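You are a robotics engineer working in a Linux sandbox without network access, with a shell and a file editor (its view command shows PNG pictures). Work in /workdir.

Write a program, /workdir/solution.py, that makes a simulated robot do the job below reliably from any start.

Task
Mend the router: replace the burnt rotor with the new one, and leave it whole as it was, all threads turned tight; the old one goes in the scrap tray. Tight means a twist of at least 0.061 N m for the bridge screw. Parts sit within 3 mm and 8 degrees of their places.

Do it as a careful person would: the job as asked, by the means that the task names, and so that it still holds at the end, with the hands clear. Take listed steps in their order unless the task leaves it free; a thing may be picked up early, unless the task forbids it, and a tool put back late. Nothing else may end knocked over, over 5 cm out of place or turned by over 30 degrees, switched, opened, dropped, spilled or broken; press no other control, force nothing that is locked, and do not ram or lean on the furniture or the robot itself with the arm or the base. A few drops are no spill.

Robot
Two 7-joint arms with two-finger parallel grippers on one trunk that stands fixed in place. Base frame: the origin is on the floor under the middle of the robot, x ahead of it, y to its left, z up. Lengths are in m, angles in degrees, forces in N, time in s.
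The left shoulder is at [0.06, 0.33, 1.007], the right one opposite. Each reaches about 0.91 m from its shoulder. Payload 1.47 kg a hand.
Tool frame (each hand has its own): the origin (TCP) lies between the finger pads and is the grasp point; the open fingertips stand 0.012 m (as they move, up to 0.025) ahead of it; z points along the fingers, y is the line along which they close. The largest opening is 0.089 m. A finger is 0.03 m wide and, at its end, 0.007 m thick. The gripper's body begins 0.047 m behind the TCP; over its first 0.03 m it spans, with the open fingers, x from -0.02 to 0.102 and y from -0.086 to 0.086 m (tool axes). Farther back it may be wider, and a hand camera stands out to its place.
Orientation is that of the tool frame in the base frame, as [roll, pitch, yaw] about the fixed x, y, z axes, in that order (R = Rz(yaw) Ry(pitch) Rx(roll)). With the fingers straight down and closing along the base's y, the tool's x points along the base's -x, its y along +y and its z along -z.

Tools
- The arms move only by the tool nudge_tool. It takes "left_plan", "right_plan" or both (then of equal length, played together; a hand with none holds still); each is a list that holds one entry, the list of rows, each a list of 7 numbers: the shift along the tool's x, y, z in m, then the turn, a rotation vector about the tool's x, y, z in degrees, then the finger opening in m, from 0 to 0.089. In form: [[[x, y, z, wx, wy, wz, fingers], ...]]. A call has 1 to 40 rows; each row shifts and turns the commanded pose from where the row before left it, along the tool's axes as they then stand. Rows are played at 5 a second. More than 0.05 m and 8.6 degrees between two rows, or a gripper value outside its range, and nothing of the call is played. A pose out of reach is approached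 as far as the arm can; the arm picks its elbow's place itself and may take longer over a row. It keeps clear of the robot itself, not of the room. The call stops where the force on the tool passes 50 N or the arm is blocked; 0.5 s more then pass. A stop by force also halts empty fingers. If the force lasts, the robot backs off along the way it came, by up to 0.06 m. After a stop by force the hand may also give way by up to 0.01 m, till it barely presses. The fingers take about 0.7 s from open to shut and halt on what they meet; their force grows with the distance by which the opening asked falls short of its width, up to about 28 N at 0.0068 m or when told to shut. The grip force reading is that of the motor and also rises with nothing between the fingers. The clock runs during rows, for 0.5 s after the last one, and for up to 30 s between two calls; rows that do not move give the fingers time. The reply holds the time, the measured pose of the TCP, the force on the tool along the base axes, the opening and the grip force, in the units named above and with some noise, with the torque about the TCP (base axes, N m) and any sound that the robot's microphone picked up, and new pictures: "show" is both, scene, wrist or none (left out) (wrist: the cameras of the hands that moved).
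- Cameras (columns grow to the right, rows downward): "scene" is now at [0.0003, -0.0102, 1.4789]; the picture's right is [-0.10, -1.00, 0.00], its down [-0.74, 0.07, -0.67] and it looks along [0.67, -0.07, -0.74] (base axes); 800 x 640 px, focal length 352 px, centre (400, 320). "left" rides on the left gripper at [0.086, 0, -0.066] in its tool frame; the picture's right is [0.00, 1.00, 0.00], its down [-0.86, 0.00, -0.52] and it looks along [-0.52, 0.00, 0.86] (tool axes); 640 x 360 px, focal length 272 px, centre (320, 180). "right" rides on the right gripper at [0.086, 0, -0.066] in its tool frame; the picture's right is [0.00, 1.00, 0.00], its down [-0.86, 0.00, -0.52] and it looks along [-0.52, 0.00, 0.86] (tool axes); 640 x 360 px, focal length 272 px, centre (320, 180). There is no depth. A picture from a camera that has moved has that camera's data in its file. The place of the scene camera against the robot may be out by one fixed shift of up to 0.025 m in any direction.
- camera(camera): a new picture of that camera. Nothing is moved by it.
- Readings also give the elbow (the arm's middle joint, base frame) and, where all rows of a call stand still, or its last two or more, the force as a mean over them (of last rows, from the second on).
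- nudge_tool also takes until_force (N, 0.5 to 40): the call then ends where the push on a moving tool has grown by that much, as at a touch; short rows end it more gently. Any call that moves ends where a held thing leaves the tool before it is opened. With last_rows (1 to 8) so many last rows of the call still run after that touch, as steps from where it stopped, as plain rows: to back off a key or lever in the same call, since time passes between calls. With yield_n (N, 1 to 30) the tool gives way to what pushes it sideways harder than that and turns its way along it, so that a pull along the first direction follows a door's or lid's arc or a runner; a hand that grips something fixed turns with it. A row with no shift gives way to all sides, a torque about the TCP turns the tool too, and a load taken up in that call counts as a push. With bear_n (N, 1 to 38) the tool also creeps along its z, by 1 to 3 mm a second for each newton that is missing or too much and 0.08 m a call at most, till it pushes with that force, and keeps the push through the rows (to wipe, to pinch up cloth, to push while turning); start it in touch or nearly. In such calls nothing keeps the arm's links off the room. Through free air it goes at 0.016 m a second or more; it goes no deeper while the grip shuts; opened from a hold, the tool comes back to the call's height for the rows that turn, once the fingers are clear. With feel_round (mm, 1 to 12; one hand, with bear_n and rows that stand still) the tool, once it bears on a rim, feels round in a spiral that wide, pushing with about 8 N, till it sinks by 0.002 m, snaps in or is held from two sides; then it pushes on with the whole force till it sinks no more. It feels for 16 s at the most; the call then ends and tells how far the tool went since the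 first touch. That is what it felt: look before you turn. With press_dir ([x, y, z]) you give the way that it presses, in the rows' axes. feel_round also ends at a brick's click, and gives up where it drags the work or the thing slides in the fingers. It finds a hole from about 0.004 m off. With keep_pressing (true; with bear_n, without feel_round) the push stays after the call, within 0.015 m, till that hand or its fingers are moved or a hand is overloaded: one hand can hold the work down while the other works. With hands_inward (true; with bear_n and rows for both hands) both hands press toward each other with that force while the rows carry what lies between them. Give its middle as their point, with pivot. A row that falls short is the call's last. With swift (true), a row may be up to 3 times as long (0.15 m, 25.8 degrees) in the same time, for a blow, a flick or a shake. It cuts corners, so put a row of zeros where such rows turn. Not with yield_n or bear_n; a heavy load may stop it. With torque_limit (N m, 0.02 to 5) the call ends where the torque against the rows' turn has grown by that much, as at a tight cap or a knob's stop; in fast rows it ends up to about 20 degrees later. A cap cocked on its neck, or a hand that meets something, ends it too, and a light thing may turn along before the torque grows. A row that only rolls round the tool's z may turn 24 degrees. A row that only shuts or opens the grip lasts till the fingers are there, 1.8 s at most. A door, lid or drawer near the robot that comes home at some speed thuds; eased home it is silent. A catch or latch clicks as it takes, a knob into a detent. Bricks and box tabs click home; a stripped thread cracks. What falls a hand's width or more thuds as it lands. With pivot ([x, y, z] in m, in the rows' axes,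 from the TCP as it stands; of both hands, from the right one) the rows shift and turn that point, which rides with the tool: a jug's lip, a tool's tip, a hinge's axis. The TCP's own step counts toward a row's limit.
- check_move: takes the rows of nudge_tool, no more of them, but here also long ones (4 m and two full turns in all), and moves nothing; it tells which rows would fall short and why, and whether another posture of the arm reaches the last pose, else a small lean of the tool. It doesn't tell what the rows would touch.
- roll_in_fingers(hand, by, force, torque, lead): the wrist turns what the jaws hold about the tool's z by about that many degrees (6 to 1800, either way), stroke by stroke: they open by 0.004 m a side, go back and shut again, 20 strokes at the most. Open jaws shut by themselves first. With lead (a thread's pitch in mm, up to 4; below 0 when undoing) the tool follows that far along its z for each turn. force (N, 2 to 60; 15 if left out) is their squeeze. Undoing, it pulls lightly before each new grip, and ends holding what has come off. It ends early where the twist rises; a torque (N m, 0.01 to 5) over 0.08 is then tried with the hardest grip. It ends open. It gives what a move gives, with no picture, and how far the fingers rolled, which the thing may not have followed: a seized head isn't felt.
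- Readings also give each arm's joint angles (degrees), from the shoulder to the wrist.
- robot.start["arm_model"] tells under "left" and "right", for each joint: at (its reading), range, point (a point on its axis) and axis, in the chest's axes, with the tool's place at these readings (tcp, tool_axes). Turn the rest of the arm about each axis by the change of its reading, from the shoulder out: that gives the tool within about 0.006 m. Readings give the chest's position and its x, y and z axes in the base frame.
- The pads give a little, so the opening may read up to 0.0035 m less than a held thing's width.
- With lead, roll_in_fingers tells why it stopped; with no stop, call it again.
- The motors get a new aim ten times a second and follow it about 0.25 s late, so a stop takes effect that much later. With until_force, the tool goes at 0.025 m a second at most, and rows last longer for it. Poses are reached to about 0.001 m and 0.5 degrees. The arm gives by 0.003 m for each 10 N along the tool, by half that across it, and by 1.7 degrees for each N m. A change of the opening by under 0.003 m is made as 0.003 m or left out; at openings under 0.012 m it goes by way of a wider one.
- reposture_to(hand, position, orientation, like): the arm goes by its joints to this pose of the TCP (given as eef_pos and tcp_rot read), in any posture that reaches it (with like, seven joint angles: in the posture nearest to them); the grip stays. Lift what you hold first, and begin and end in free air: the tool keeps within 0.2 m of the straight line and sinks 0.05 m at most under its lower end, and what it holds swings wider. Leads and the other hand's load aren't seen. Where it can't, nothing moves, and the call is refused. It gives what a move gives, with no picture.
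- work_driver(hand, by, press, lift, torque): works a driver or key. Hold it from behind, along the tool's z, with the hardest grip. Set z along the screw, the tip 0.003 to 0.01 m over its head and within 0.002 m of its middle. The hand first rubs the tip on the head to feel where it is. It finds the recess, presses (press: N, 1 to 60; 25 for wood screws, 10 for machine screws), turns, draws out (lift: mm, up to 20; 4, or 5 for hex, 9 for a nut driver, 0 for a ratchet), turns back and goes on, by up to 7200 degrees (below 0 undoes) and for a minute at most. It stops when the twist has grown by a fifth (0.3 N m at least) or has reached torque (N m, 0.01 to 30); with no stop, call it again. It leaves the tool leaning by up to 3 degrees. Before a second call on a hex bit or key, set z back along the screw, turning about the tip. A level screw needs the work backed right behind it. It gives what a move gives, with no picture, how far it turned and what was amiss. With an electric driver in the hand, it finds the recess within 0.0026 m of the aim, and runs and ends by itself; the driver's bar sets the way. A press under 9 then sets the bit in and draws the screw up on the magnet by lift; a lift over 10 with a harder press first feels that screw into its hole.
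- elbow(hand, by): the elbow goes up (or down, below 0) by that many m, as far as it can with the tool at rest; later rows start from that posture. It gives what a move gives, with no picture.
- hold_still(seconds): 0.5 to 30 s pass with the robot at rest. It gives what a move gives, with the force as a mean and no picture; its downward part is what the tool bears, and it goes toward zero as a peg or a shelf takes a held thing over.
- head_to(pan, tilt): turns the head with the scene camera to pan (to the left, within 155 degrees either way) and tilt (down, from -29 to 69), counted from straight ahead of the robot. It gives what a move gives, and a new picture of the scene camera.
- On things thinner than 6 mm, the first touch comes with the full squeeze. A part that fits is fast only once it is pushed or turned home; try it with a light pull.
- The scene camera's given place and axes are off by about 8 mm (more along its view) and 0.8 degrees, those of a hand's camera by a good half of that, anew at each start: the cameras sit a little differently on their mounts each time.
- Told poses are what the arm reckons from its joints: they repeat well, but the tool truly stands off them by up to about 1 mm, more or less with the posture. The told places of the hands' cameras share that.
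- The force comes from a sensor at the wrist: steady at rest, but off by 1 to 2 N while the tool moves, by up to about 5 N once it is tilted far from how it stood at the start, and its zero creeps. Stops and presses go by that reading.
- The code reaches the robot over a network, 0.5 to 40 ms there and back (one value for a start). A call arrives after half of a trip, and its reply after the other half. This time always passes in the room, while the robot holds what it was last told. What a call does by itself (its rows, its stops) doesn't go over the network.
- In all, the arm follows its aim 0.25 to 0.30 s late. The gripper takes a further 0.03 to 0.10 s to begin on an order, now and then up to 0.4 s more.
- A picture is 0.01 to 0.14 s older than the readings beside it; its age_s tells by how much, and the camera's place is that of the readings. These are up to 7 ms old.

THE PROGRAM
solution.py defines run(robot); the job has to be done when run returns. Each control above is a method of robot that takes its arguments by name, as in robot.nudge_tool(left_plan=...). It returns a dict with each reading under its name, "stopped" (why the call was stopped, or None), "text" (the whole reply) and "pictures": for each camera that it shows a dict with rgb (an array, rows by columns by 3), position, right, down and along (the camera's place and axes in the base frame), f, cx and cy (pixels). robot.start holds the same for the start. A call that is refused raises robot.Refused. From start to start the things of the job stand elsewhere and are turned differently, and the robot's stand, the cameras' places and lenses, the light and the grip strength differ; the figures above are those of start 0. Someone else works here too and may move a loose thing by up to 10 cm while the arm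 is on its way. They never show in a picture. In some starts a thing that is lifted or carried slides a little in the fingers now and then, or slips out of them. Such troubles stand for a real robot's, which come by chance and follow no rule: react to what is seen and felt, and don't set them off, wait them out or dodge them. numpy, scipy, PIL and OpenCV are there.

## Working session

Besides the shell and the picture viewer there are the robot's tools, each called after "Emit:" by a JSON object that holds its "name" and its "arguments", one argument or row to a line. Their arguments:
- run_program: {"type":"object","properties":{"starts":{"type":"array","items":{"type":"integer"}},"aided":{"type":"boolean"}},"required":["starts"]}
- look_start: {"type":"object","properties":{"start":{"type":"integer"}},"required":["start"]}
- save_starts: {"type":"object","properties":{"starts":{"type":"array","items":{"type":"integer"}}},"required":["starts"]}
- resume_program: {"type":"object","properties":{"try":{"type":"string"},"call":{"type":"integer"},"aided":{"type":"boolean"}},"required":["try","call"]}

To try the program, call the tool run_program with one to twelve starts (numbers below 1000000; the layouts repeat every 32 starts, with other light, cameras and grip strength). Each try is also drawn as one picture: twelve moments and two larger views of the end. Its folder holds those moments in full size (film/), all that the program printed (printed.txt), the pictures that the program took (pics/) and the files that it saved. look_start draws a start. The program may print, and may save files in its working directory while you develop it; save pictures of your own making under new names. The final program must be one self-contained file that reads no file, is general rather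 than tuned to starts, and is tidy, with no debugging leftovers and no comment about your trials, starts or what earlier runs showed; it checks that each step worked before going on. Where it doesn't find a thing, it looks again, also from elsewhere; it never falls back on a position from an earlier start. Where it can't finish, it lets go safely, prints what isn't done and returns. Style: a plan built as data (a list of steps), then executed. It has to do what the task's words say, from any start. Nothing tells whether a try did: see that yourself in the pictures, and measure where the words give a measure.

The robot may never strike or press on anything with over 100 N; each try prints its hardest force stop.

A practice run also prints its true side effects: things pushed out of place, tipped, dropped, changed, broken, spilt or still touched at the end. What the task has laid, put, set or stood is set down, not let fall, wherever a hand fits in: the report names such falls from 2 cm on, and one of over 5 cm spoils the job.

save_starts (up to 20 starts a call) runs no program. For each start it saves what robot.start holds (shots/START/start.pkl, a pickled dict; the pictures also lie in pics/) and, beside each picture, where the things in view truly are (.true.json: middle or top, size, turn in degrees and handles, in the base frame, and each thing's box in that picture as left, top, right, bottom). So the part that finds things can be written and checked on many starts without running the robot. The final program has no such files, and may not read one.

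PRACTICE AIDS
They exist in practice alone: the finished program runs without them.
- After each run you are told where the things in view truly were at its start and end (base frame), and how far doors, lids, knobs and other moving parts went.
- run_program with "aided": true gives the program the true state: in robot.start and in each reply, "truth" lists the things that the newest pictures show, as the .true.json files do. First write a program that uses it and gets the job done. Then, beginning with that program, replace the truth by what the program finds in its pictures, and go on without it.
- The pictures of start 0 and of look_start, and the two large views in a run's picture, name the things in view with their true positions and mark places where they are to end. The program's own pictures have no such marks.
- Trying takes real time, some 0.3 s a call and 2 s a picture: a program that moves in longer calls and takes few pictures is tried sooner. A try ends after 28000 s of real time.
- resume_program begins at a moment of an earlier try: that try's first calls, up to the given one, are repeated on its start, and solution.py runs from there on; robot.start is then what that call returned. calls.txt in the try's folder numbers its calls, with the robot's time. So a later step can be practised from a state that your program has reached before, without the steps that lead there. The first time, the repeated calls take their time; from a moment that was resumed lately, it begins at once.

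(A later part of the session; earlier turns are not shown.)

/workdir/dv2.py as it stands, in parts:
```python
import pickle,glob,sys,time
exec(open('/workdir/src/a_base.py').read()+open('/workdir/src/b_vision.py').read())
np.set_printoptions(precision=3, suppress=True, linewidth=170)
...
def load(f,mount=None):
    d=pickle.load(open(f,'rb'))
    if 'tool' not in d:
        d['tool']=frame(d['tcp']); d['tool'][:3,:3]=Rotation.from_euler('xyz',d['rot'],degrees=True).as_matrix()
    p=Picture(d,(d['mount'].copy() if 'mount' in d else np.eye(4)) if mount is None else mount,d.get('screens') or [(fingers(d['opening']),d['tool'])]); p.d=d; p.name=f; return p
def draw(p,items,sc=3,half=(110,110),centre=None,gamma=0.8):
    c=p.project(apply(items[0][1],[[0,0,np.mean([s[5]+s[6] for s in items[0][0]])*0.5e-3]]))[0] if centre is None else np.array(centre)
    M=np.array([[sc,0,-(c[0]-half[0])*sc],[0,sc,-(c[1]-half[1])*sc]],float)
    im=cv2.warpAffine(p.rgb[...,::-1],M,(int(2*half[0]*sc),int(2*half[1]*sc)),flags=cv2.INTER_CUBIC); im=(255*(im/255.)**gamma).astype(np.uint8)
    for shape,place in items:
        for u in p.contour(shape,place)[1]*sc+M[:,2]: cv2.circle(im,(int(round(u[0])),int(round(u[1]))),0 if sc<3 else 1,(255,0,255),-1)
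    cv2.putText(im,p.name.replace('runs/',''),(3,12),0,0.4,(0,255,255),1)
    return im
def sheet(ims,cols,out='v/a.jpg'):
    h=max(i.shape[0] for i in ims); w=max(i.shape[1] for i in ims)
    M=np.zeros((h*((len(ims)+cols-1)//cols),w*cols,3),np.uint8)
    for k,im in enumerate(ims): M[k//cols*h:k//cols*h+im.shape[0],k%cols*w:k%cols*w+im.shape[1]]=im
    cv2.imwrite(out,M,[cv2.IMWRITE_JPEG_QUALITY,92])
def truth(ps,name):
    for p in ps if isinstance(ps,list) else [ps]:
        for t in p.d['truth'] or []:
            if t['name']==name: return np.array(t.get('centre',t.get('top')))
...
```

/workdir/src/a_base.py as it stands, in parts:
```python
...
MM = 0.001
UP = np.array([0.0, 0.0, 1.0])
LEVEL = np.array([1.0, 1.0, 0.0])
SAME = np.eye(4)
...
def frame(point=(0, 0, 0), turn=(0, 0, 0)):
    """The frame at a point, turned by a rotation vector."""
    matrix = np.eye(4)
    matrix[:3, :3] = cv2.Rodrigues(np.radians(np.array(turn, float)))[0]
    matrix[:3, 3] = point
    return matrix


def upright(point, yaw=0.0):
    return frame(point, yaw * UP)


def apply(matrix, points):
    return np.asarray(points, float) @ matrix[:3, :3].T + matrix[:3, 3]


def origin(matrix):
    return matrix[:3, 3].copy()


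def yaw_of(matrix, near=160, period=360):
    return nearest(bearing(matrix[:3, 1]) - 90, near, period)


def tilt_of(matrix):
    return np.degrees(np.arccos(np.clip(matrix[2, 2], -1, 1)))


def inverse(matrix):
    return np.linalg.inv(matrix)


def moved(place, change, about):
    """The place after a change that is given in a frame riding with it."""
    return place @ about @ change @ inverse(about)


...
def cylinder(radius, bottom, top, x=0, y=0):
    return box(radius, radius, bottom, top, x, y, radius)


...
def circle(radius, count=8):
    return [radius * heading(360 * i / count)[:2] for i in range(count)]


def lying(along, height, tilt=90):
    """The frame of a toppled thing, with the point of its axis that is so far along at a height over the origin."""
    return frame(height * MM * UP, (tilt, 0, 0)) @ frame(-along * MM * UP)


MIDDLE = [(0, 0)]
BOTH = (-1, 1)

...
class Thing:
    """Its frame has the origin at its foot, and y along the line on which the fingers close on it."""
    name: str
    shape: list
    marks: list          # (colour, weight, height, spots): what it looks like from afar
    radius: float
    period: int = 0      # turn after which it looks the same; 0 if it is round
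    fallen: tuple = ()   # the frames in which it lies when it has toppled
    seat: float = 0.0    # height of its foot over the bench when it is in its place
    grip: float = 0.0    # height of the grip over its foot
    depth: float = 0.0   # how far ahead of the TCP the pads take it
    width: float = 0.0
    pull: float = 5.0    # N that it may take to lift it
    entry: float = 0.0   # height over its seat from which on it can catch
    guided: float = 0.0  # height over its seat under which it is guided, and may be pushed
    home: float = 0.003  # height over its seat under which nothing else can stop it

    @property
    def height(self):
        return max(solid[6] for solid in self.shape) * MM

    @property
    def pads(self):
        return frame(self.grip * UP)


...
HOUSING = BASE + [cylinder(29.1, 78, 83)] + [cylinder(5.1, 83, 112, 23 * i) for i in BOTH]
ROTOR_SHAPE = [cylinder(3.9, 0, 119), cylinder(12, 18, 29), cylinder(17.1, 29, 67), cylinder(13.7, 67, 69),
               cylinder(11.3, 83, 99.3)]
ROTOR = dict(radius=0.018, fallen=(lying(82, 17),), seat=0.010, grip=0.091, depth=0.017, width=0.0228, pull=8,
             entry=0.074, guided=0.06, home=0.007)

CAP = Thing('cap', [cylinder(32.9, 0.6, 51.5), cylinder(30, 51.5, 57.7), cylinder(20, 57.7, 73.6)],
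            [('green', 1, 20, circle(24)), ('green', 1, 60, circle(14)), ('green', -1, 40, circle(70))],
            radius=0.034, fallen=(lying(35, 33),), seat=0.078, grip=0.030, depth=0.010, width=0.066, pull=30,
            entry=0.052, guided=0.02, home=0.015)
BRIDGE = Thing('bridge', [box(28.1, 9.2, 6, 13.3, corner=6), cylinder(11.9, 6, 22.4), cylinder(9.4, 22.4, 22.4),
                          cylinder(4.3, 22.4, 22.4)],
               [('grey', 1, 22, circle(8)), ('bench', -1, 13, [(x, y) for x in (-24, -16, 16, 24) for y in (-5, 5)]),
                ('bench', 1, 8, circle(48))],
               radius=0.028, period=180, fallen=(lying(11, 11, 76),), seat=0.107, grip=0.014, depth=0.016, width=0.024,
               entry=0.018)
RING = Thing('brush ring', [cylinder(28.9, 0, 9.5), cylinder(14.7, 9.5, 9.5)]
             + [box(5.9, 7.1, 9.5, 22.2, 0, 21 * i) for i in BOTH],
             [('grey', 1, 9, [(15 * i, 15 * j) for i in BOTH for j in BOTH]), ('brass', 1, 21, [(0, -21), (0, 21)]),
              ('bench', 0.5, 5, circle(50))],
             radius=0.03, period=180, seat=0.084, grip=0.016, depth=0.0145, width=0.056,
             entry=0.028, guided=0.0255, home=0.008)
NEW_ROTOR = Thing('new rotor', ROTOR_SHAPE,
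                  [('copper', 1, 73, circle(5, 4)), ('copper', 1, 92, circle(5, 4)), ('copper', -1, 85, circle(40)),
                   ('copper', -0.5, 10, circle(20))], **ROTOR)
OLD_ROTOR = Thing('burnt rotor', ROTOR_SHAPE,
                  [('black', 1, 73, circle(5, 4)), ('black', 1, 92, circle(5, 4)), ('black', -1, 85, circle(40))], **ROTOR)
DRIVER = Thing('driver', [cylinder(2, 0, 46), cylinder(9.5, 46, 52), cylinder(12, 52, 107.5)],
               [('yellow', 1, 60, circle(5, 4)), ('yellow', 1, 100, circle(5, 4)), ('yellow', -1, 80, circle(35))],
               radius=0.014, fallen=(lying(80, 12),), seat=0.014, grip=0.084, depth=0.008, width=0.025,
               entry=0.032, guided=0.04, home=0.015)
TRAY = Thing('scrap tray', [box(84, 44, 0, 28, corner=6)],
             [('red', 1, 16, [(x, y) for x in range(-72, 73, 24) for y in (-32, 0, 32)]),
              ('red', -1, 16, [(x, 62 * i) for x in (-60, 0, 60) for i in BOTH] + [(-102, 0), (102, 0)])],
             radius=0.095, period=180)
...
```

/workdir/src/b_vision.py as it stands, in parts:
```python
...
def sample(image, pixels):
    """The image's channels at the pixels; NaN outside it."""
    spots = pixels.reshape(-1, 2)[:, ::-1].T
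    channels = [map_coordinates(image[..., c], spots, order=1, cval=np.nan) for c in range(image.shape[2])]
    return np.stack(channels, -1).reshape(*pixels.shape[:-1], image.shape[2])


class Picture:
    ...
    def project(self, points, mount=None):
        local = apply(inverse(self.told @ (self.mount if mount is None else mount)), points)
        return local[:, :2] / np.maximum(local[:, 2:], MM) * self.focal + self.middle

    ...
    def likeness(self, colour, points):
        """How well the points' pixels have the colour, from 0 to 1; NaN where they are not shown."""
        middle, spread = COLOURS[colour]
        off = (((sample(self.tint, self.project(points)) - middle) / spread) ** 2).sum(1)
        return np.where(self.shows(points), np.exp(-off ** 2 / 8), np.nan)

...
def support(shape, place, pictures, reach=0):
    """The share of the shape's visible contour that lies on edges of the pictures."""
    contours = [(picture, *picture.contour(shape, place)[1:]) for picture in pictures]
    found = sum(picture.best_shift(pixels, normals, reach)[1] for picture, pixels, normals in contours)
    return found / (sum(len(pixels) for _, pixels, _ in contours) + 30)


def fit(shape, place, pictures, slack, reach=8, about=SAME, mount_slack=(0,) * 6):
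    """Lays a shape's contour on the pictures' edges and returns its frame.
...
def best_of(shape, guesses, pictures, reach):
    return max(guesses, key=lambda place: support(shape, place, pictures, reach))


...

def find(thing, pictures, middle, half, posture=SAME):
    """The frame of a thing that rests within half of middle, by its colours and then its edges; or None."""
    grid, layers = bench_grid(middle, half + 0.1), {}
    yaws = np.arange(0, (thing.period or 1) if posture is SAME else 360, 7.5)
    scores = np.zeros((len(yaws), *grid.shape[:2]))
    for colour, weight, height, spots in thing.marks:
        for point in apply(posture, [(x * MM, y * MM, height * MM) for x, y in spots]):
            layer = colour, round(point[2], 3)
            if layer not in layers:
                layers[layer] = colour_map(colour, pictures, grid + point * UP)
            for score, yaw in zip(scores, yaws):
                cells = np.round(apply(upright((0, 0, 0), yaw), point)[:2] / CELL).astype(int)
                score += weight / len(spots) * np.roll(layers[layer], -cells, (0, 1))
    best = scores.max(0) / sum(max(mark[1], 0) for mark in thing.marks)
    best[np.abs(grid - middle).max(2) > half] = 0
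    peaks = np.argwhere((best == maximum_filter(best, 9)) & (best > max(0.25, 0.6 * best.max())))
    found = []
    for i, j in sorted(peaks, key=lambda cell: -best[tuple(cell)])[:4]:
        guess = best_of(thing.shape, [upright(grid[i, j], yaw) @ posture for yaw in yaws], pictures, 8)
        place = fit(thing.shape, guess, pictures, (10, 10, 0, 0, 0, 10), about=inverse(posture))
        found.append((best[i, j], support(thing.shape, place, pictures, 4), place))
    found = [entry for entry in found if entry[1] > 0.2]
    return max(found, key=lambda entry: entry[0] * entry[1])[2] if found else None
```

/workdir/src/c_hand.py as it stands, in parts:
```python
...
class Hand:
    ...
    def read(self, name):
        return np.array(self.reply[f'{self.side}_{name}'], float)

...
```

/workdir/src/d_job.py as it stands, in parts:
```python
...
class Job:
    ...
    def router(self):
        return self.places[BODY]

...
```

```bash
cd /workdir && cat > x5.py <<'EOF'
from dv2 import *
import re
TH={1:CAP,2:CAP,7:BRIDGE,8:BRIDGE,9:RING,10:RING,11:OLD_ROTOR,12:OLD_ROTOR,14:NEW_ROTOR,16:RING,18:BRIDGE,26:CAP}
NAME={CAP:('router cap',.038),BRIDGE:('bearing bridge',.011),RING:('brush ring',.011),OLD_ROTOR:('burnt rotor',.060),NEW_ROTOR:('new rotor',.060)}
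rows={}
for f in sorted(glob.glob('runs/036_start*/p*.pkl')):
    st=int(f.split('/p')[1][:2])
    if st not in TH: continue
    th=TH[st]; d=pickle.load(open(f,'rb'))
    if abs(d['opening']-th.width)>0.003 or d['held'] is None: continue
    p=load(f); t=truth(p,NAME[th][0])
    if t is None: continue
    place=d['tool']@d['held']
    pads=inverse(place)@upright(apply(place,th.grip*UP),yaw_of(d['tool']))
    err=lambda P:apply(inverse(upright((0,0,0),yaw_of(d['tool']))),apply(P,NAME[th][1]*UP)-t)*1e3
    t0=time.time()
    sw=range(-60,61,5) if th.grip>0.08 else (0,)
    g=best_of(th.shape,[moved(place,frame(-s*MM*UP,(0,a,0)),pads) for s in range(-6,25,3) for a in sw],[p],1)
    a=fit(th.shape,g,[p],(0,0,2,0,2,0),2,pads)
    b=fit(th.shape,best_of(th.shape,[moved(a,frame((x*MM,0,z*MM)),pads) for x in range(-12,13,3) for z in range(-9,10,3)],[p],1),[p],(3,0,3,0,4,0),2,pads)
    s=[support(th.shape,P,[p],1) for P in (place,a,b)]
    print(f[9:-4],th.name[:6].ljust(6),'exp',np.round(err(place)[[0,2]],1),'2dof',np.round(err(a)[[0,2]],1),'t%.0f'%tilt_of(a),'3dof',np.round(err(b)[[0,2]],1),'sup %.2f %.2f %.2f'%tuple(s),'%.1fs'%(time.time()-t0))
EOF
python x5.py | sed 's/  */ /g' | sort -k2,2 -s | awk 'NR%2==0'
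```

```text
start37/p08_011 bridge exp [ 0.1 -2.5] 2dof [ 0. -1.5] t1 3dof [ 0.9 -2.2] sup 0.48 0.48 0.48 0.3s
start37/p18_030 bridge exp [ 0.4 -1.7] 2dof [ 0.3 -0.7] t1 3dof [-1.1 0.5] sup 0.44 0.48 0.44 0.3s
start38/p08_011 bridge exp [ 0.1 -1. ] 2dof [ 0.1 -0.6] t0 3dof [ 0.4 -0.8] sup 0.45 0.45 0.45 0.3s
start42/p08_011 bridge exp [ 0.6 -0.4] 2dof [ 0.6 -1.5] t0 3dof [ 0.1 -1.2] sup 0.41 0.44 0.43 0.3s
start45/p07_010 bridge exp [-1.1 -0.1] 2dof [-1.1 -2.9] t0 3dof [-1.9 -2. ] sup 0.22 0.42 0.40 0.3s
start47/p07_010 bridge exp [ 0.4 -0.6] 2dof [ 0.4 -0.8] t1 3dof [ 1.1 -1.4] sup 0.42 0.44 0.42 0.3s
start47/p18_031 bridge exp [-0.7 -0.4] 2dof [-0.7 0.2] t1 3dof [ 0. -0.4] sup 0.48 0.50 0.51 0.3s
start47/p18_033 bridge exp [-0.8 -0.5] 2dof [-0.8 -0.6] t0 3dof [-1.1 -0.4] sup 0.44 0.47 0.45 0.3s
start48/p07_010 bridge exp [ 0.7 -0.1] 2dof [ 0.7 -2.4] t1 3dof [ 6.4 -7.4] sup 0.23 0.40 0.40 0.3s
start50/p07_010 bridge exp [-1. 0.1] 2dof [-1.1 1. ] t1 3dof [ 0.7 -0.9] sup 0.44 0.46 0.47 0.3s
start51/p07_010 bridge exp [ 0.5 -0.3] 2dof [ 0.5 -2.2] t0 3dof [ 1.3 -3. ] sup 0.32 0.48 0.47 0.3s
start51/p18_029 bridge exp [-1.3 0. ] 2dof [-1.4 -0.9] t1 3dof [-1.3 -1. ] sup 0.41 0.46 0.46 0.3s
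start52/p07_010 bridge exp [ 0.4 -0.1] 2dof [ 0.4 -1.9] t0 3dof [-1.8 0.5] sup 0.27 0.35 0.36 0.3s
start52/p18_042 bridge exp [-1. -0.8] 2dof [-1. -1.4] t0 3dof [-2. -0.5] sup 0.43 0.43 0.42 0.3s
start54/p08_011 bridge exp [-0.3 0.1] 2dof [-0.3 -1.7] t0 3dof [-0.6 -1.4] sup 0.28 0.50 0.50 0.3s
start55/p08_011 bridge exp [ 0.5 -0.6] 2dof [ 0.5 -3.3] t0 3dof [ 0.5 -3.3] sup 0.27 0.52 0.51 0.3s
start37/p10_014 brush exp [ 0.2 -1.2] 2dof [ 0.1 -1.2] t1 3dof [ 0.9 -2.1] sup 0.49 0.50 0.52 0.4s
start38/p09_013 brush exp [ 1.1 -0.3] 2dof [ 1.1 -1.6] t0 3dof [ 0.5 -0.8] sup 0.45 0.48 0.46 0.4s
start42/p09_013 brush exp [ 0.4 -0.2] 2dof [ 0.3 -1.2] t1 3dof [ 0.8 -1.7] sup 0.49 0.52 0.53 0.4s
start42/p16_025 brush exp [-0. -0.3] 2dof [-0.2 -0.1] t2 3dof [ 0.5 -0.7] sup 0.50 0.52 0.54 0.4s
start45/p10_014 brush exp [-0.5 -3.8] 2dof [-0.6 -3.5] t1 3dof [-0.4 -3.7] sup 0.51 0.51 0.50 0.4s
start47/p10_014 brush exp [ 0. -0.2] 2dof [-0.1 -1.2] t1 3dof [ 0. -1.2] sup 0.50 0.53 0.53 0.4s
start47/p16_026 brush exp [-0.7 -0.3] 2dof [-0.8 -0.5] t1 3dof [-0.4 -0.9] sup 0.51 0.52 0.53 0.3s
start48/p09_013 brush exp [ 0.5 -0.6] 2dof [ 0.5 -3.2] t0 3dof [ 0.4 -3.1] sup 0.25 0.51 0.51 0.3s
start50/p09_013 brush exp [0. 0.7] 2dof [-0. -0.] t1 3dof [-0.1 0. ] sup 0.48 0.50 0.51 0.4s
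start51/p09_013 brush exp [ 0. -0.4] 2dof [-0. -2.1] t1 3dof [ 0.4 -2.5] sup 0.42 0.47 0.49 0.3s
start51/p16_025 brush exp [-1.4 -0.9] 2dof [-1.5 -1.8] t0 3dof [-0.2 -3. ] sup 0.44 0.48 0.50 0.3s
start52/p10_014 brush exp [-0.2 -0.2] 2dof [-0.3 -2.1] t1 3dof [-2.1 -0.4] sup 0.32 0.51 0.53 0.4s
start52/p16_026 brush exp [-1.2 0.3] 2dof [-1.2 -0.1] t0 3dof [-0.5 -0.8] sup 0.44 0.44 0.47 0.3s
start52/p16_028 brush exp [-1.4 -0.2] 2dof [-1.5 -0.9] t1 3dof [-1.2 -1.2] sup 0.48 0.51 0.51 0.3s
start52/p16_030 brush exp [-1.7 -0.2] 2dof [-1.7 -0.5] t1 3dof [-1.2 -1.1] sup 0.49 0.51 0.51 0.3s
start52/p16_032 brush exp [-2. -0.2] 2dof [-2.1 -0.7] t1 3dof [-1.4 -1.3] sup 0.47 0.50 0.52 0.3s
start52/p16_034 brush exp [-0.8 -0.5] 2dof [-0.9 -0.9] t0 3dof [-0.6 -1.3] sup 0.45 0.48 0.47 0.4s
start52/p16_036 brush exp [-1.9 -0.1] 2dof [-1.9 -0.6] t0 3dof [-1. -1.5] sup 0.44 0.45 0.48 0.3s
start52/p16_038 brush exp [-0.9 -0.3] 2dof [-1. -1.2] t0 3dof [-0.6 -1.7] sup 0.45 0.51 0.51 0.3s
start55/p10_014 brush exp [ 1. -1.] 2dof [ 0.9 -3.4] t0 3dof [ 0.2 -2.6] sup 0.23 0.53 0.52 0.4s
start37/p12_017 burnt exp [ 0.8 -1.2] 2dof [ 0.6 -1.3] t0 3dof [-0.2 -0.2] sup 0.51 0.51 0.53 0.8s
start38/p12_017 burnt exp [ 0.3 -0.2] 2dof [0.1 0.5] t14 3dof [0.2 0.4] sup 0.48 0.50 0.50 0.8s
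start42/p12_017 burnt exp [ 0.8 -0.1] 2dof [ 0.9 -0.1] t0 3dof [0.2 0.8] sup 0.48 0.47 0.48 0.9s
start47/p12_017 burnt exp [ 0.3 -0.6] 2dof [-0.1 0.2] t1 3dof [-0.7 0.9] sup 0.40 0.42 0.44 0.8s
start51/p12_017 burnt exp [-0.1 -0.9] 2dof [-0.4 -3.7] t28 3dof [-1.1 -0.8] sup 0.46 0.52 0.56 0.8s
start52/p12_017 burnt exp [-0.1 -1. ] 2dof [-0.6 -4.4] t29 3dof [-1.4 0.6] sup 0.47 0.48 0.53 0.8s
start55/p12_017 burnt exp [ 0.1 -1.3] 2dof [-0.3 -5.3] t29 3dof [-1.1 -2.2] sup 0.43 0.47 0.57 0.8s
start36/p02_008 cap exp [ 0.5 -0.4] 2dof [ 0.5 -0.6] t0 3dof [ 0.1 -0.2] sup 0.47 0.47 0.48 0.4s
start37/p02_008 cap exp [0.4 1.5] 2dof [ 0.5 -0.1] t0 3dof [ 0.5 -0.1] sup 0.39 0.47 0.48 0.5s
start38/p02_008 cap exp [-0.2 1. ] 2dof [-0.2 1.1] t0 3dof [-0.5 1.4] sup 0.43 0.43 0.44 0.4s
start42/p02_008 cap exp [-0.1 1. ] 2dof [-0.1 1.2] t0 3dof [0.8 0. ] sup 0.42 0.42 0.44 0.4s
start45/p01_007 cap exp [-0.6 -1.9] 2dof [-0.5 -1.9] t0 3dof [-0.3 -2. ] sup 0.45 0.45 0.45 0.5s
start47/p01_007 cap exp [-0.8 1.1] 2dof [-0.7 0.9] t0 3dof [-1. 1.2] sup 0.46 0.45 0.46 0.4s
start47/p26_039 cap exp [-0.1 0.4] 2dof [-0. 0.7] t0 3dof [-0.7 1.3] sup 0.43 0.44 0.45 0.4s
start48/p02_008 cap exp [0.7 2.4] 2dof [ 0.7 -2.6] t0 3dof [-0.5 -1.5] sup 0.30 0.43 0.47 0.4s
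start50/p02_008 cap exp [-0.4 1.8] 2dof [-0.4 1.4] t0 3dof [-0.5 1.5] sup 0.47 0.47 0.47 0.4s
start51/p02_008 cap exp [ 0.2 -0.9] 2dof [ 0.2 -2.2] t1 3dof [ 0.5 -2.5] sup 0.44 0.44 0.41 0.4s
start52/p01_007 cap exp [-0.2 5. ] 2dof [-0.1 -0.7] t1 3dof [-1.7 2. ] sup 0.22 0.34 0.32 0.5s
start52/p26_047 cap exp [-0.9 -0.5] 2dof [-0.8 -1.5] t1 3dof [ 1.1 -2.6] sup 0.32 0.29 0.31 0.4s
start54/p02_008 cap exp [ 0.2 -0.6] 2dof [ 0.2 -1.2] t0 3dof [-1.1 0.3] sup 0.44 0.44 0.42 0.5s
start55/p02_008 cap exp [ 0.5 -1.9] 2dof [ 0.6 -2.8] t1 3dof [-0.5 -1.1] sup 0.44 0.39 0.47 0.5s
start38/p14_021 new ro exp [ 0.7 -0.8] 2dof [ 0.3 -0.3] t1 3dof [ 0.2 -0.1] sup 0.48 0.49 0.50 1.5s
start47/p14_021 new ro exp [ 0.1 -0.4] 2dof [-0.2 -0.2] t0 3dof [-0.8 0.5] sup 0.42 0.42 0.44 1.5s
start52/p14_021 new ro exp [-0.7 -0.3] 2dof [-0.8 -0.3] t0 3dof [-1.4 0.8] sup 0.48 0.48 0.49 1.6s
```

```bash
cd /workdir && python - <<'EOF'
import glob,re,collections
H=collections.defaultdict(list)
for f in sorted(glob.glob('runs/0[23]*/log.txt')):
    name=None
    for l in open(f):
        if l.startswith('==='): name=' '.join(l.split('(')[0].split()[2:])
        m=re.search(r'MISSED \[(.*)\]',l)
        if m and name.startswith('put'): H[name].append((f.split('/')[1][:3]+'/'+f.split('start')[1].split('/')[0],round(float(m[1].split()[2]))))
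for k,v in H.items():
    d=collections.defaultdict(list)
    for a,b in v: d[a].append(b)
    print(k,dict(d))
EOF
cat > x6.py <<'EOF'
from dv2 import *
import re
# support of things after release, and of absent things
for run in ['036_start37','036_start42','036_start47','036_start51','036_start52']:
    fs=sorted(glob.glob(f'runs/{run}/p*.pkl')); last={}
    for f in fs: last[int(f.split('/p')[1][:2])]=f
    out=[]
    for st,th,absent in ((14,NEW_ROTOR,(RING,BRIDGE,CAP)),(16,RING,(BRIDGE,CAP)),(18,BRIDGE,(CAP,)),(26,CAP,())):
        if st not in last: continue
        p=load(last[st]); router=[pl for sh,pl in p.screens if len(sh)==len(HOUSING)][0] if any(len(sh)==len(HOUSING) for sh,pl in p.screens) else None
        if router is None:
            q=load([f for f in fs if '/p%02d'%st in f][0]); router=[pl for sh,pl in q.screens if len(sh)==len(HOUSING)][0]; p.screens=p.screens[:1]+q.screens[1:]
        out.append(th.name+' %.2f ('%support(th.shape,router@frame(th.seat*UP),[p],4)+' '.join('%.2f'%support(a.shape,router@frame(a.seat*UP),[p],4) for a in absent)+')')
    print(run,out)
for f in sorted(glob.glob('runs/036_*/p12_*.pkl')):
    p=load(f); t=truth(p,'scrap tray'); r=truth(p,'burnt rotor')
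    if t is None: print(f,'no tray');continue
    mid=t*LEVEL+.74*UP
    if p.d['opening']>0.028:
        P=find(OLD_ROTOR,[p],mid,0.13,OLD_ROTOR.fallen[0])
        print(f[9:],'rotor',None if P is None or r is None else (np.round((apply(P,.06*UP)-r)*1e3),round(support(ROTOR_SHAPE,P,[p],2),2)))
    else:
        p.screens.append((ROTOR_SHAPE,p.d['tool']@p.d['held']))
        P=find(TRAY,[p],mid,0.13); print(f[9:],'tray',None if P is None else (np.round((origin(P)-mid)*1e3),round(support(TRAY.shape,P,[p],2),2)))
EOF
python x6.py
```

```text
put the new rotor in {'024/8': [2, 2, 2, 2, 4, 2, 5, 6, 9, 12, 15, 18, 20, 23, 25, 28, 31, 34, 37, 40], '026/2': [43, 33, 35, 38, 40, 42, 43, 45, 46, 46, 46, 47, 48, 50, 52, 51, 52, 53, 56, 11, 13, 12, 12, 12, 12], '026/3': [72, 73, 73, 72, 73, 73, 73, 73, 42, 42, 44, 43, 46, 48, 41], '026/8': [24]}
put the brush ring on {'026/0': [23, 23, 24, 28, 24, 13, 11, 11, 9, 8, 8, 7], '026/8': [26, 26, 27, 27], '026/9': [28, 28, 28, 28, 28, 28], '036/47': [27, 27], '036/52': [27, 27, 28, 27, 28, 28, 28, 28, 27, 28, 27, 28, 28]}
put the cap on {'026/0': [4, 5, 5, 5, 5, 5, 5, 5, 5, 5, 5, 5, 6, 6, 6, 6, 6, 8, 10, 13, 11, 13, 10, 6, 6]}
put the driver back {'034/3': [31, 31, 32, 30, 30, 31, 31, 32, 32, 32]}
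put the bridge on {'036/37': [3], '036/47': [4, 5, 4], '036/51': [5]}
036_start37 ['new rotor 0.48 (0.23 0.09 0.09)', 'brush ring 0.58 (0.04 0.16)', 'bridge 0.45 (0.18)']
036_start42 ['new rotor 0.36 (0.24 0.08 0.06)', 'brush ring 0.50 (0.06 0.14)', 'bridge 0.43 (0.17)', 'cap 0.50 ()']
036_start47 ['new rotor 0.41 (0.27 0.10 0.07)', 'brush ring 0.55 (0.07 0.10)', 'bridge 0.50 (0.15)', 'cap 0.47 ()']
036_start51 ['new rotor 0.41 (0.21 0.13 0.13)', 'brush ring 0.58 (0.07 0.15)', 'bridge 0.43 (0.22)', 'cap 0.53 ()']
036_start52 ['new rotor 0.41 (0.22 0.07 0.09)', 'brush ring 0.60 (0.10 0.13)', 'bridge 0.41 (0.24)', 'cap 0.51 ()']
start37/p12_017.pkl tray (array([1., 0., 0.]), np.float64(0.82))
start37/p12_018.pkl rotor (array([-5.,  5., -5.]), np.float64(0.22))
start38/p12_017.pkl tray (array([ 1., -1.,  0.]), np.float64(0.81))
start38/p12_018.pkl rotor None
start42/p12_017.pkl tray (array([ 2., -1.,  0.]), np.float64(0.83))
start42/p12_018.pkl rotor None
start47/p12_017.pkl tray (array([-0.,  0.,  0.]), np.float64(0.82))
start47/p12_018.pkl rotor (array([-10.,   3.,  -9.]), np.float64(0.26))
start50/p12_017.pkl tray (array([  9., -29.,   0.]), np.float64(0.46))
start51/p12_017.pkl tray (array([3., 0., 0.]), np.float64(0.81))
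start51/p12_018.pkl rotor (array([ 1., -2., -4.]), np.float64(0.33))
start52/p12_017.pkl tray (array([ 8., -0.,  0.]), np.float64(0.72))
start52/p12_018.pkl rotor None
start55/p12_017.pkl tray None
start55/p12_018.pkl rotor None
```

```bash
cd /workdir && cat > x7.py <<'EOF'
from dv2 import *
ims=[]
for f in sorted(glob.glob('runs/036_*/p12_018.pkl'))+['runs/036_start55/p12_017.pkl','runs/036_start50/p12_017.pkl']:
    p=load(f); im=p.rgb[...,::-1].copy(); cv2.putText(im,f[5:],(3,12),0,0.5,(0,255,255),1); ims.append(im)
sheet(ims,3)
EOF
python x7.py
```

```text
(no output)
```

View /workdir/v/a.jpg

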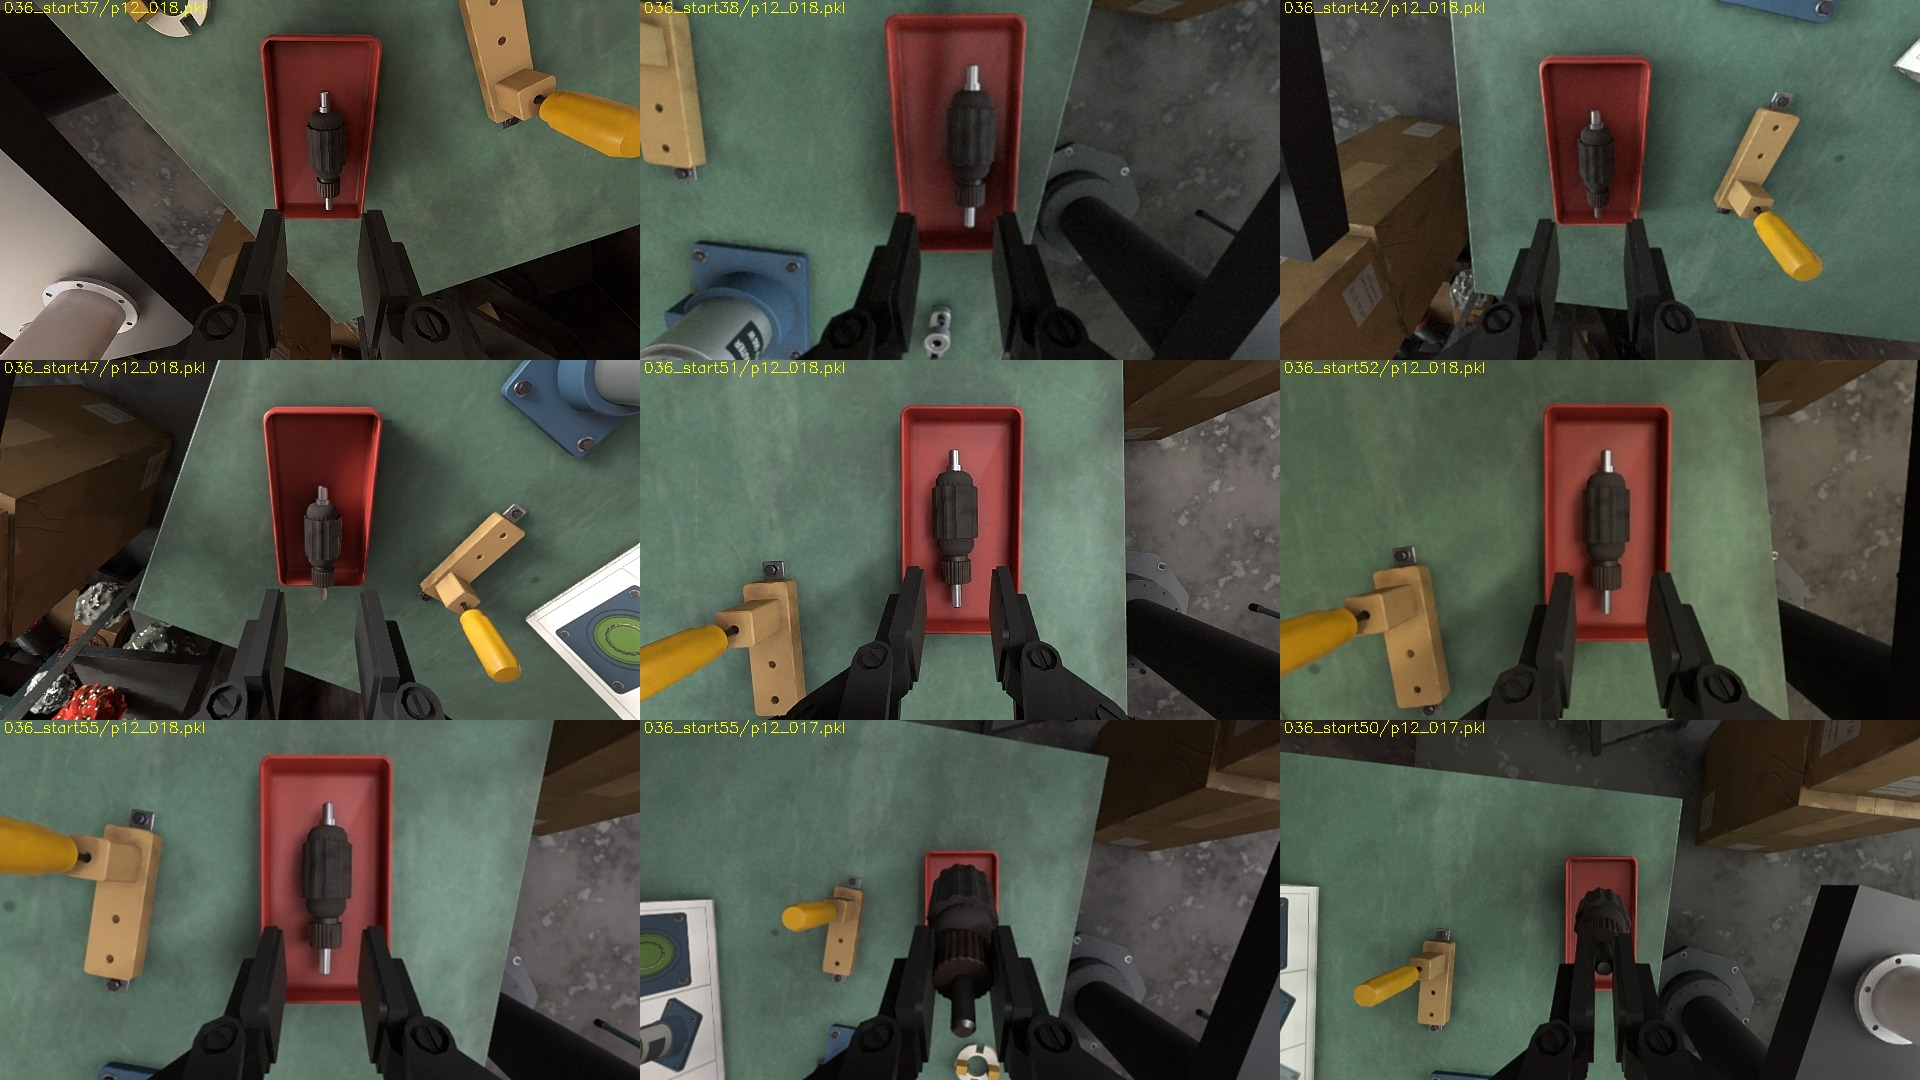

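```bash
cd /workdir && python - <<'EOF'
import re
p='src/a_base.py'; s=open(p).read()
s=s.replace("""    fallen: tuple = ()   # the frames in which it lies when it has toppled
""","""    postures: tuple = (SAME,)      # its frame over the bench as it stands, and as it lies when it has toppled
""")
s=s.replace("""ROTOR = dict(radius=0.018, fallen=(lying(82, 17),), seat=0.010, grip=0.091, depth=0.017, width=0.0228, pull=8,
             entry=0.074, guided=0.06, home=0.007)""","""ROTOR = dict(radius=0.018, seat=0.010, grip=0.091, depth=0.017, width=0.0228, pull=8, entry=0.074, guided=0.06, home=0.007)""")
s=s.replace("fallen=(lying(35, 33),)","postures=(SAME, lying(35, 33))").replace("fallen=(lying(11, 11, 76),)","postures=(SAME, lying(11, 11, 76))")
s=s.replace("fallen=(lying(80, 12),)","postures=(frame(0.014 * UP), lying(80, 12))")
s=s.replace("""('copper', -0.5, 10, circle(20))], **ROTOR)""","""('copper', -0.5, 10, circle(20))], postures=(SAME, lying(82, 17)), **ROTOR)""")
s=s.replace("""                  [('black', 1, 73, circle(5, 4)), ('black', 1, 92, circle(5, 4)), ('black', -1, 85, circle(40))], **ROTOR)""",
"""                  [('black', 1, height, circle(5, 4)) for height in (24, 46, 70, 92)]
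                  + [('black', -1, height, circle(30)) for height in (5, 58, 111)], postures=(SAME, lying(58, 19)), **ROTOR)""")
s=s.replace("MIDDLE = [(0, 0)]\n","")
s=s.replace("""    @property
    def pads(self):
        return frame(self.grip * UP)
""","""    def grip_point(self, place):
        return apply(place, self.grip * UP)

    def posture_at(self, place):
        return self.postures[-1] if toppled(place) else self.postures[0]
""")
s=s.replace("""def inverse(matrix):""","""def toppled(matrix):
    return matrix[2, 2] < 0.7


def inverse(matrix):""")
s=s.replace("""def tilt_of(matrix):
    return np.degrees(np.arccos(np.clip(matrix[2, 2], -1, 1)))


""","")
open(p,'w').write(s)

p='src/b_vision.py'; s=open(p).read()
s=s.replace("""def find(thing, pictures, middle, half, posture=SAME):""","""def find(thing, pictures, middle, half, posture=SAME):""")
s=s.replace("(thing.period or 1) if posture is SAME else 360, 7.5)","360 if toppled(posture) else thing.period or 1, 7.5)")
open(p,'w').write(s)
EOF
cat >> dv2.py <<'EOF'
def tilt_of(M): return np.degrees(np.arccos(np.clip(M[2,2],-1,1)))
EOF
cat > x6.py <<'EOF'
from dv2 import *
for f in sorted(glob.glob('runs/036_*/p12_018.pkl')):
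    p=load(f); t=truth(p,'scrap tray'); r=truth(p,'burnt rotor')
    mid=t*LEVEL+.74*UP; t0=time.time()
    P=find(OLD_ROTOR,[p],mid,0.13,OLD_ROTOR.postures[1])
    print(f[9:],'rotor',None if P is None or r is None else (np.round((apply(P,.06*UP)-r)*1e3),round(support(ROTOR_SHAPE,P,[p],2),2)),time.time()-t0)
EOF
python x6.py
```

```text
start37/p12_018.pkl rotor (array([-0.,  0., -3.]), np.float64(0.44)) 0.7960460186004639
start38/p12_018.pkl rotor None 1.1202094554901123
start42/p12_018.pkl rotor (array([ 0., -1., -3.]), np.float64(0.36)) 0.855604887008667
start47/p12_018.pkl rotor (array([ 7., -1., -7.]), np.float64(0.28)) 1.067685842514038
start51/p12_018.pkl rotor (array([ 0., -2., -2.]), np.float64(0.37)) 0.6214675903320312
start52/p12_018.pkl rotor (array([-1., -2., -3.]), np.float64(0.32)) 0.3736693859100342
start55/p12_018.pkl rotor (array([-1., -1., -2.]), np.float64(0.28)) 0.5832316875457764
```

```bash
cd /workdir && cat > x6.py <<'EOF'
from dv2 import *
ims=[]
for f in sorted(glob.glob('runs/036_*/p12_018.pkl')):
    p=load(f); r=truth(p,'burnt rotor'); mid=r*LEVEL+.74*UP
    P=best_of(ROTOR_SHAPE,[upright(mid,y)@lying(60,21) for y in np.arange(0,360,5)],[p],6)
    P=fit(ROTOR_SHAPE,P,[p],(3,3,3,3,3,0))
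    pts=apply(P,[(0,0,z*MM) for z in (24,46,70,92)])
    print(f[9:],np.round(sample(p.tint,p.project(pts)),2).tolist(),np.round(p.likeness('black',pts),2),round(support(ROTOR_SHAPE,P,[p],2),2))
    ims.append(draw(p,[(ROTOR_SHAPE,P)],3,(60,100)))
sheet(ims,4)
EOF
python x6.py
```

```text
start37/p12_018.pkl [[0.3499999940395355, 0.07000000029802322, -1.059999942779541], [0.27000001072883606, 0.09000000357627869, -0.8199999928474426], [0.2800000011920929, 0.10999999940395355, -0.6200000047683716], [0.38999998569488525, 0.03999999910593033, -0.8299999833106995]] [0.99 0.94 0.8  0.9 ] 0.46
start38/p12_018.pkl [[0.3400000035762787, 0.11999999731779099, -0.9900000095367432], [0.25999999046325684, 0.14000000059604645, -0.800000011920929], [0.25, 0.12999999523162842, -1.059999942779541], [0.3799999952316284, 0.07000000029802322, -0.949999988079071]] [0.97 0.92 0.99 0.95] 0.38
start42/p12_018.pkl [[0.3400000035762787, 0.10999999940395355, -0.8500000238418579], [0.36000001430511475, -0.0, -1.4900000095367432], [0.33000001311302185, 0.03999999910593033, -1.2899999618530273], [0.36000001430511475, 0.029999999329447746, -0.9800000190734863]] [0.93 0.99 1.   0.97] 0.4
start47/p12_018.pkl [[1.440000057220459, -0.09000000357627869, -1.5499999523162842], [0.9399999976158142, -0.009999999776482582, -1.5099999904632568], [0.23000000417232513, 0.09000000357627869, -0.3199999928474426], [1.1799999475479126, 0.019999999552965164, -1.6299999952316284]] [0.  0.  0.4 0. ] 0.3
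start51/p12_018.pkl [[0.30000001192092896, 0.07999999821186066, -0.7599999904632568], [0.27000001072883606, 0.07000000029802322, -1.0299999713897705], [0.3100000023841858, 0.10999999940395355, -0.8700000047683716], [0.3400000035762787, 0.07000000029802322, -0.8700000047683716]] [0.91 0.99 0.95 0.95] 0.31
start52/p12_018.pkl [[0.30000001192092896, 0.09000000357627869, -0.7099999785423279], [0.27000001072883606, 0.10000000149011612, -0.6000000238418579], [0.3100000023841858, 0.09000000357627869, -0.8299999833106995], [0.3499999940395355, 0.05999999865889549, -0.7699999809265137]] [0.87 0.78 0.94 0.89] 0.33
start55/p12_018.pkl [[0.30000001192092896, 0.09000000357627869, -0.7599999904632568], [0.25999999046325684, 0.10000000149011612, -0.7400000095367432], [0.3199999928474426, 0.10000000149011612, -0.9100000262260437], [0.3700000047683716, 0.05999999865889549, -0.8899999856948853]] [0.91 0.9  0.96 0.94] 0.3
```

View /workdir/v/a.jpg

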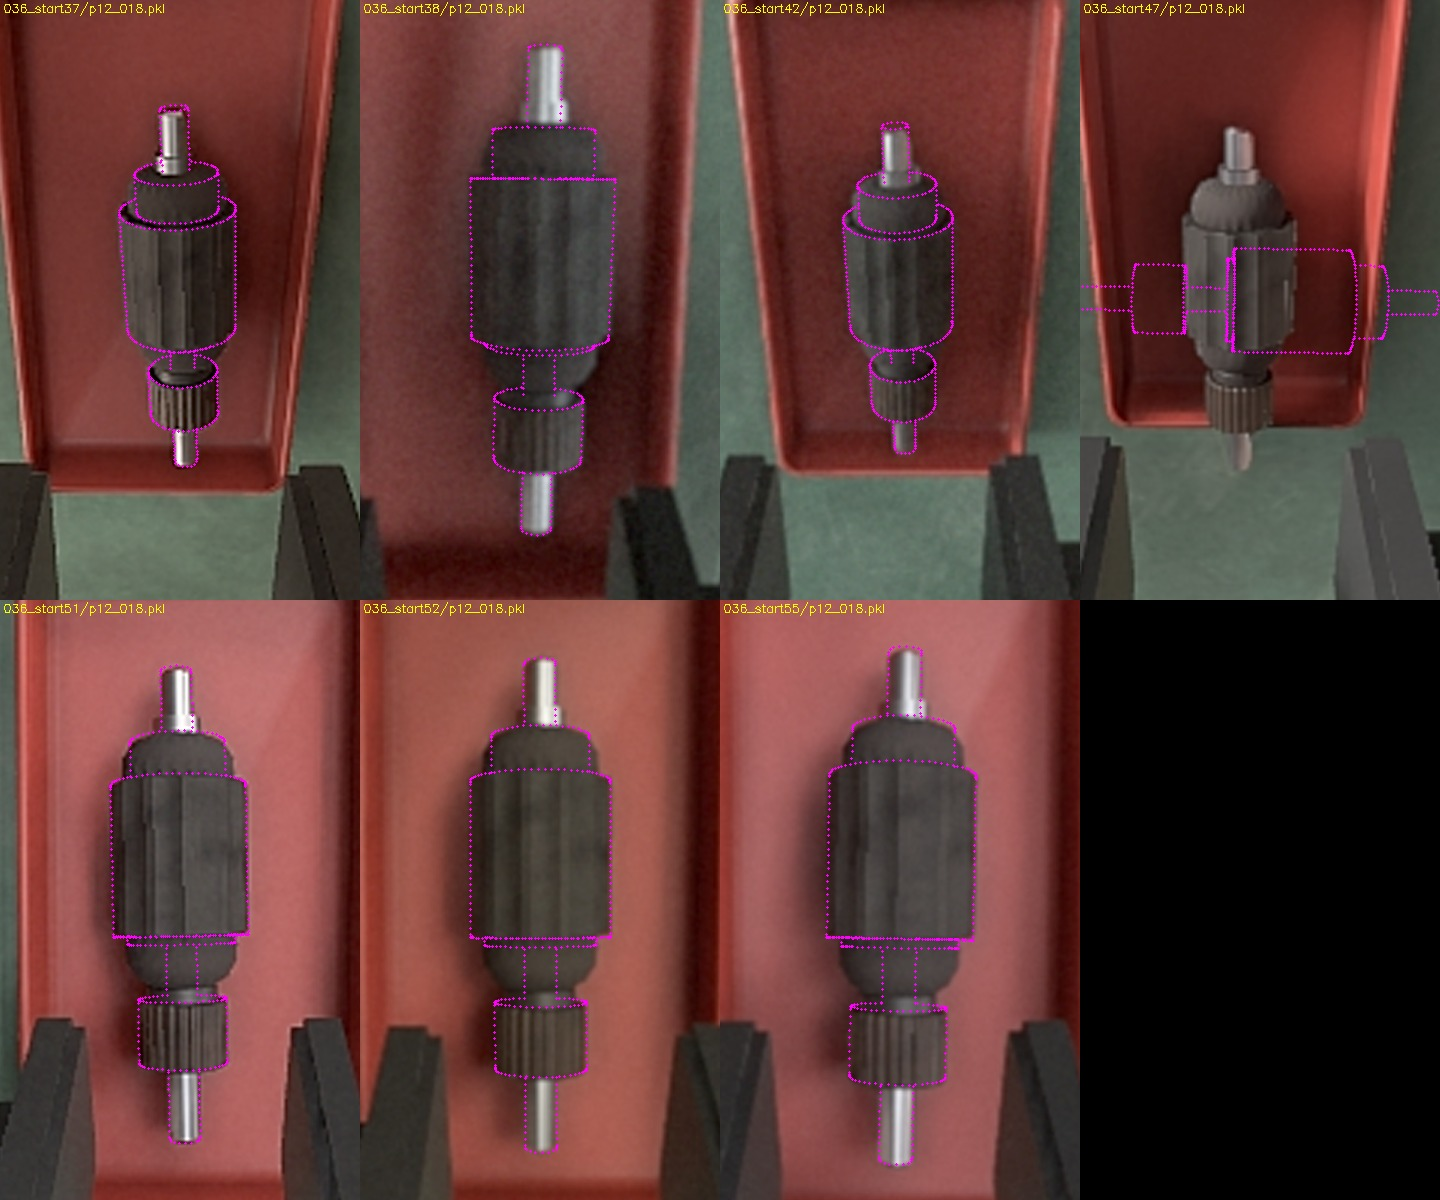

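```bash
cd /workdir && python - <<'EOF'
p='src/b_vision.py'; s=open(p).read()
s=s.replace("""        guess = best_of(thing.shape, [upright(grid[i, j], yaw) @ posture for yaw in yaws], pictures, 8)
""","""        likely = yaws[scores[:, i, j] > 0.6 * scores[:, i, j].max()]
        guess = best_of(thing.shape, [upright(grid[i, j], yaw) @ posture for yaw in likely], pictures, 8)
""")
open(p,'w').write(s)
EOF
cat > x6.py <<'EOF'
from dv2 import *
A=[cylinder(3.9, 0, 119), cylinder(12, 18, 29), cylinder(17.1, 29, 67), cylinder(13.7, 67, 69), cylinder(11.3, 83, 99.3)]
for name,sh in (('old',A),('B',A[:3]+[cylinder(13,67,77)]+A[4:]),('C',A[:3]+[cylinder(12.5,67,80)]+A[4:]),('D',A+[cylinder(12,69,79)])):
    OLD_ROTOR.shape=NEW_ROTOR.shape=sh; o=[]
    for f in sorted(glob.glob('runs/036_*/p12_018.pkl')):
        p=load(f); t=truth(p,'scrap tray'); r=truth(p,'burnt rotor')
        P=find(OLD_ROTOR,[p],t*LEVEL+.74*UP,0.045,OLD_ROTOR.postures[1])
        o.append(None if P is None else '%.0f/%.2f'%(np.linalg.norm((apply(P,.06*UP)-r)[:2])*1e3,support(sh,P,[p],2)))
    print(name,o); o=[]
    for f in sorted(glob.glob('runs/036_*/p13_020.pkl')):
        p=load(f); r=truth(p,'new rotor')
        P=find(NEW_ROTOR,[p],r*LEVEL+.74*UP,0.02)
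        o.append(None if P is None else '%.1f,%.1f/%.2f'%(*apply(inverse(upright((0,0,0),yaw_of(p.d['tool']))),origin(P)-r)[:2]*1e3,support(sh,P,[p],2)))
    print('   ',o)
EOF
python x6.py
```

```text
old ['0/0.44', '1/0.32', '1/0.37', '8/0.23', '2/0.37', '2/0.32', '1/0.33']
    ['-0.7,0.2/0.57', '-0.1,-0.0/0.54', '-0.3,0.3/0.49', '-1.0,0.6/0.58', '-1.5,-0.3/0.59', '-1.1,0.4/0.52', '-0.3,0.8/0.51']
B ['0/0.47', '1/0.33', '1/0.39', '6/0.20', '1/0.44', '2/0.37', '1/0.38']
    ['-0.8,0.2/0.51', '-0.2,-0.1/0.50', '-0.5,0.3/0.45', '-1.0,0.5/0.52', '-1.7,-0.3/0.56', '-1.3,0.4/0.48', '-0.8,0.8/0.47']
C ['0/0.44', '1/0.33', '1/0.37', '5/0.20', '2/0.40', '2/0.35', '2/0.33']
    ['-0.9,0.2/0.51', '-0.2,-0.1/0.47', '-0.4,0.2/0.43', '-1.0,0.6/0.48', '-1.5,-0.3/0.55', '-1.4,0.4/0.47', '-0.8,0.8/0.45']
D ['0/0.42', '1/0.31', '1/0.37', '6/0.19', '2/0.37', '2/0.33', '1/0.30']
    ['-0.8,0.2/0.53', '-0.1,-0.1/0.51', '-0.2,0.2/0.47', '-1.0,0.6/0.50', '-1.4,-0.3/0.59', '-1.1,0.4/0.51', '-0.2,0.8/0.49']
```

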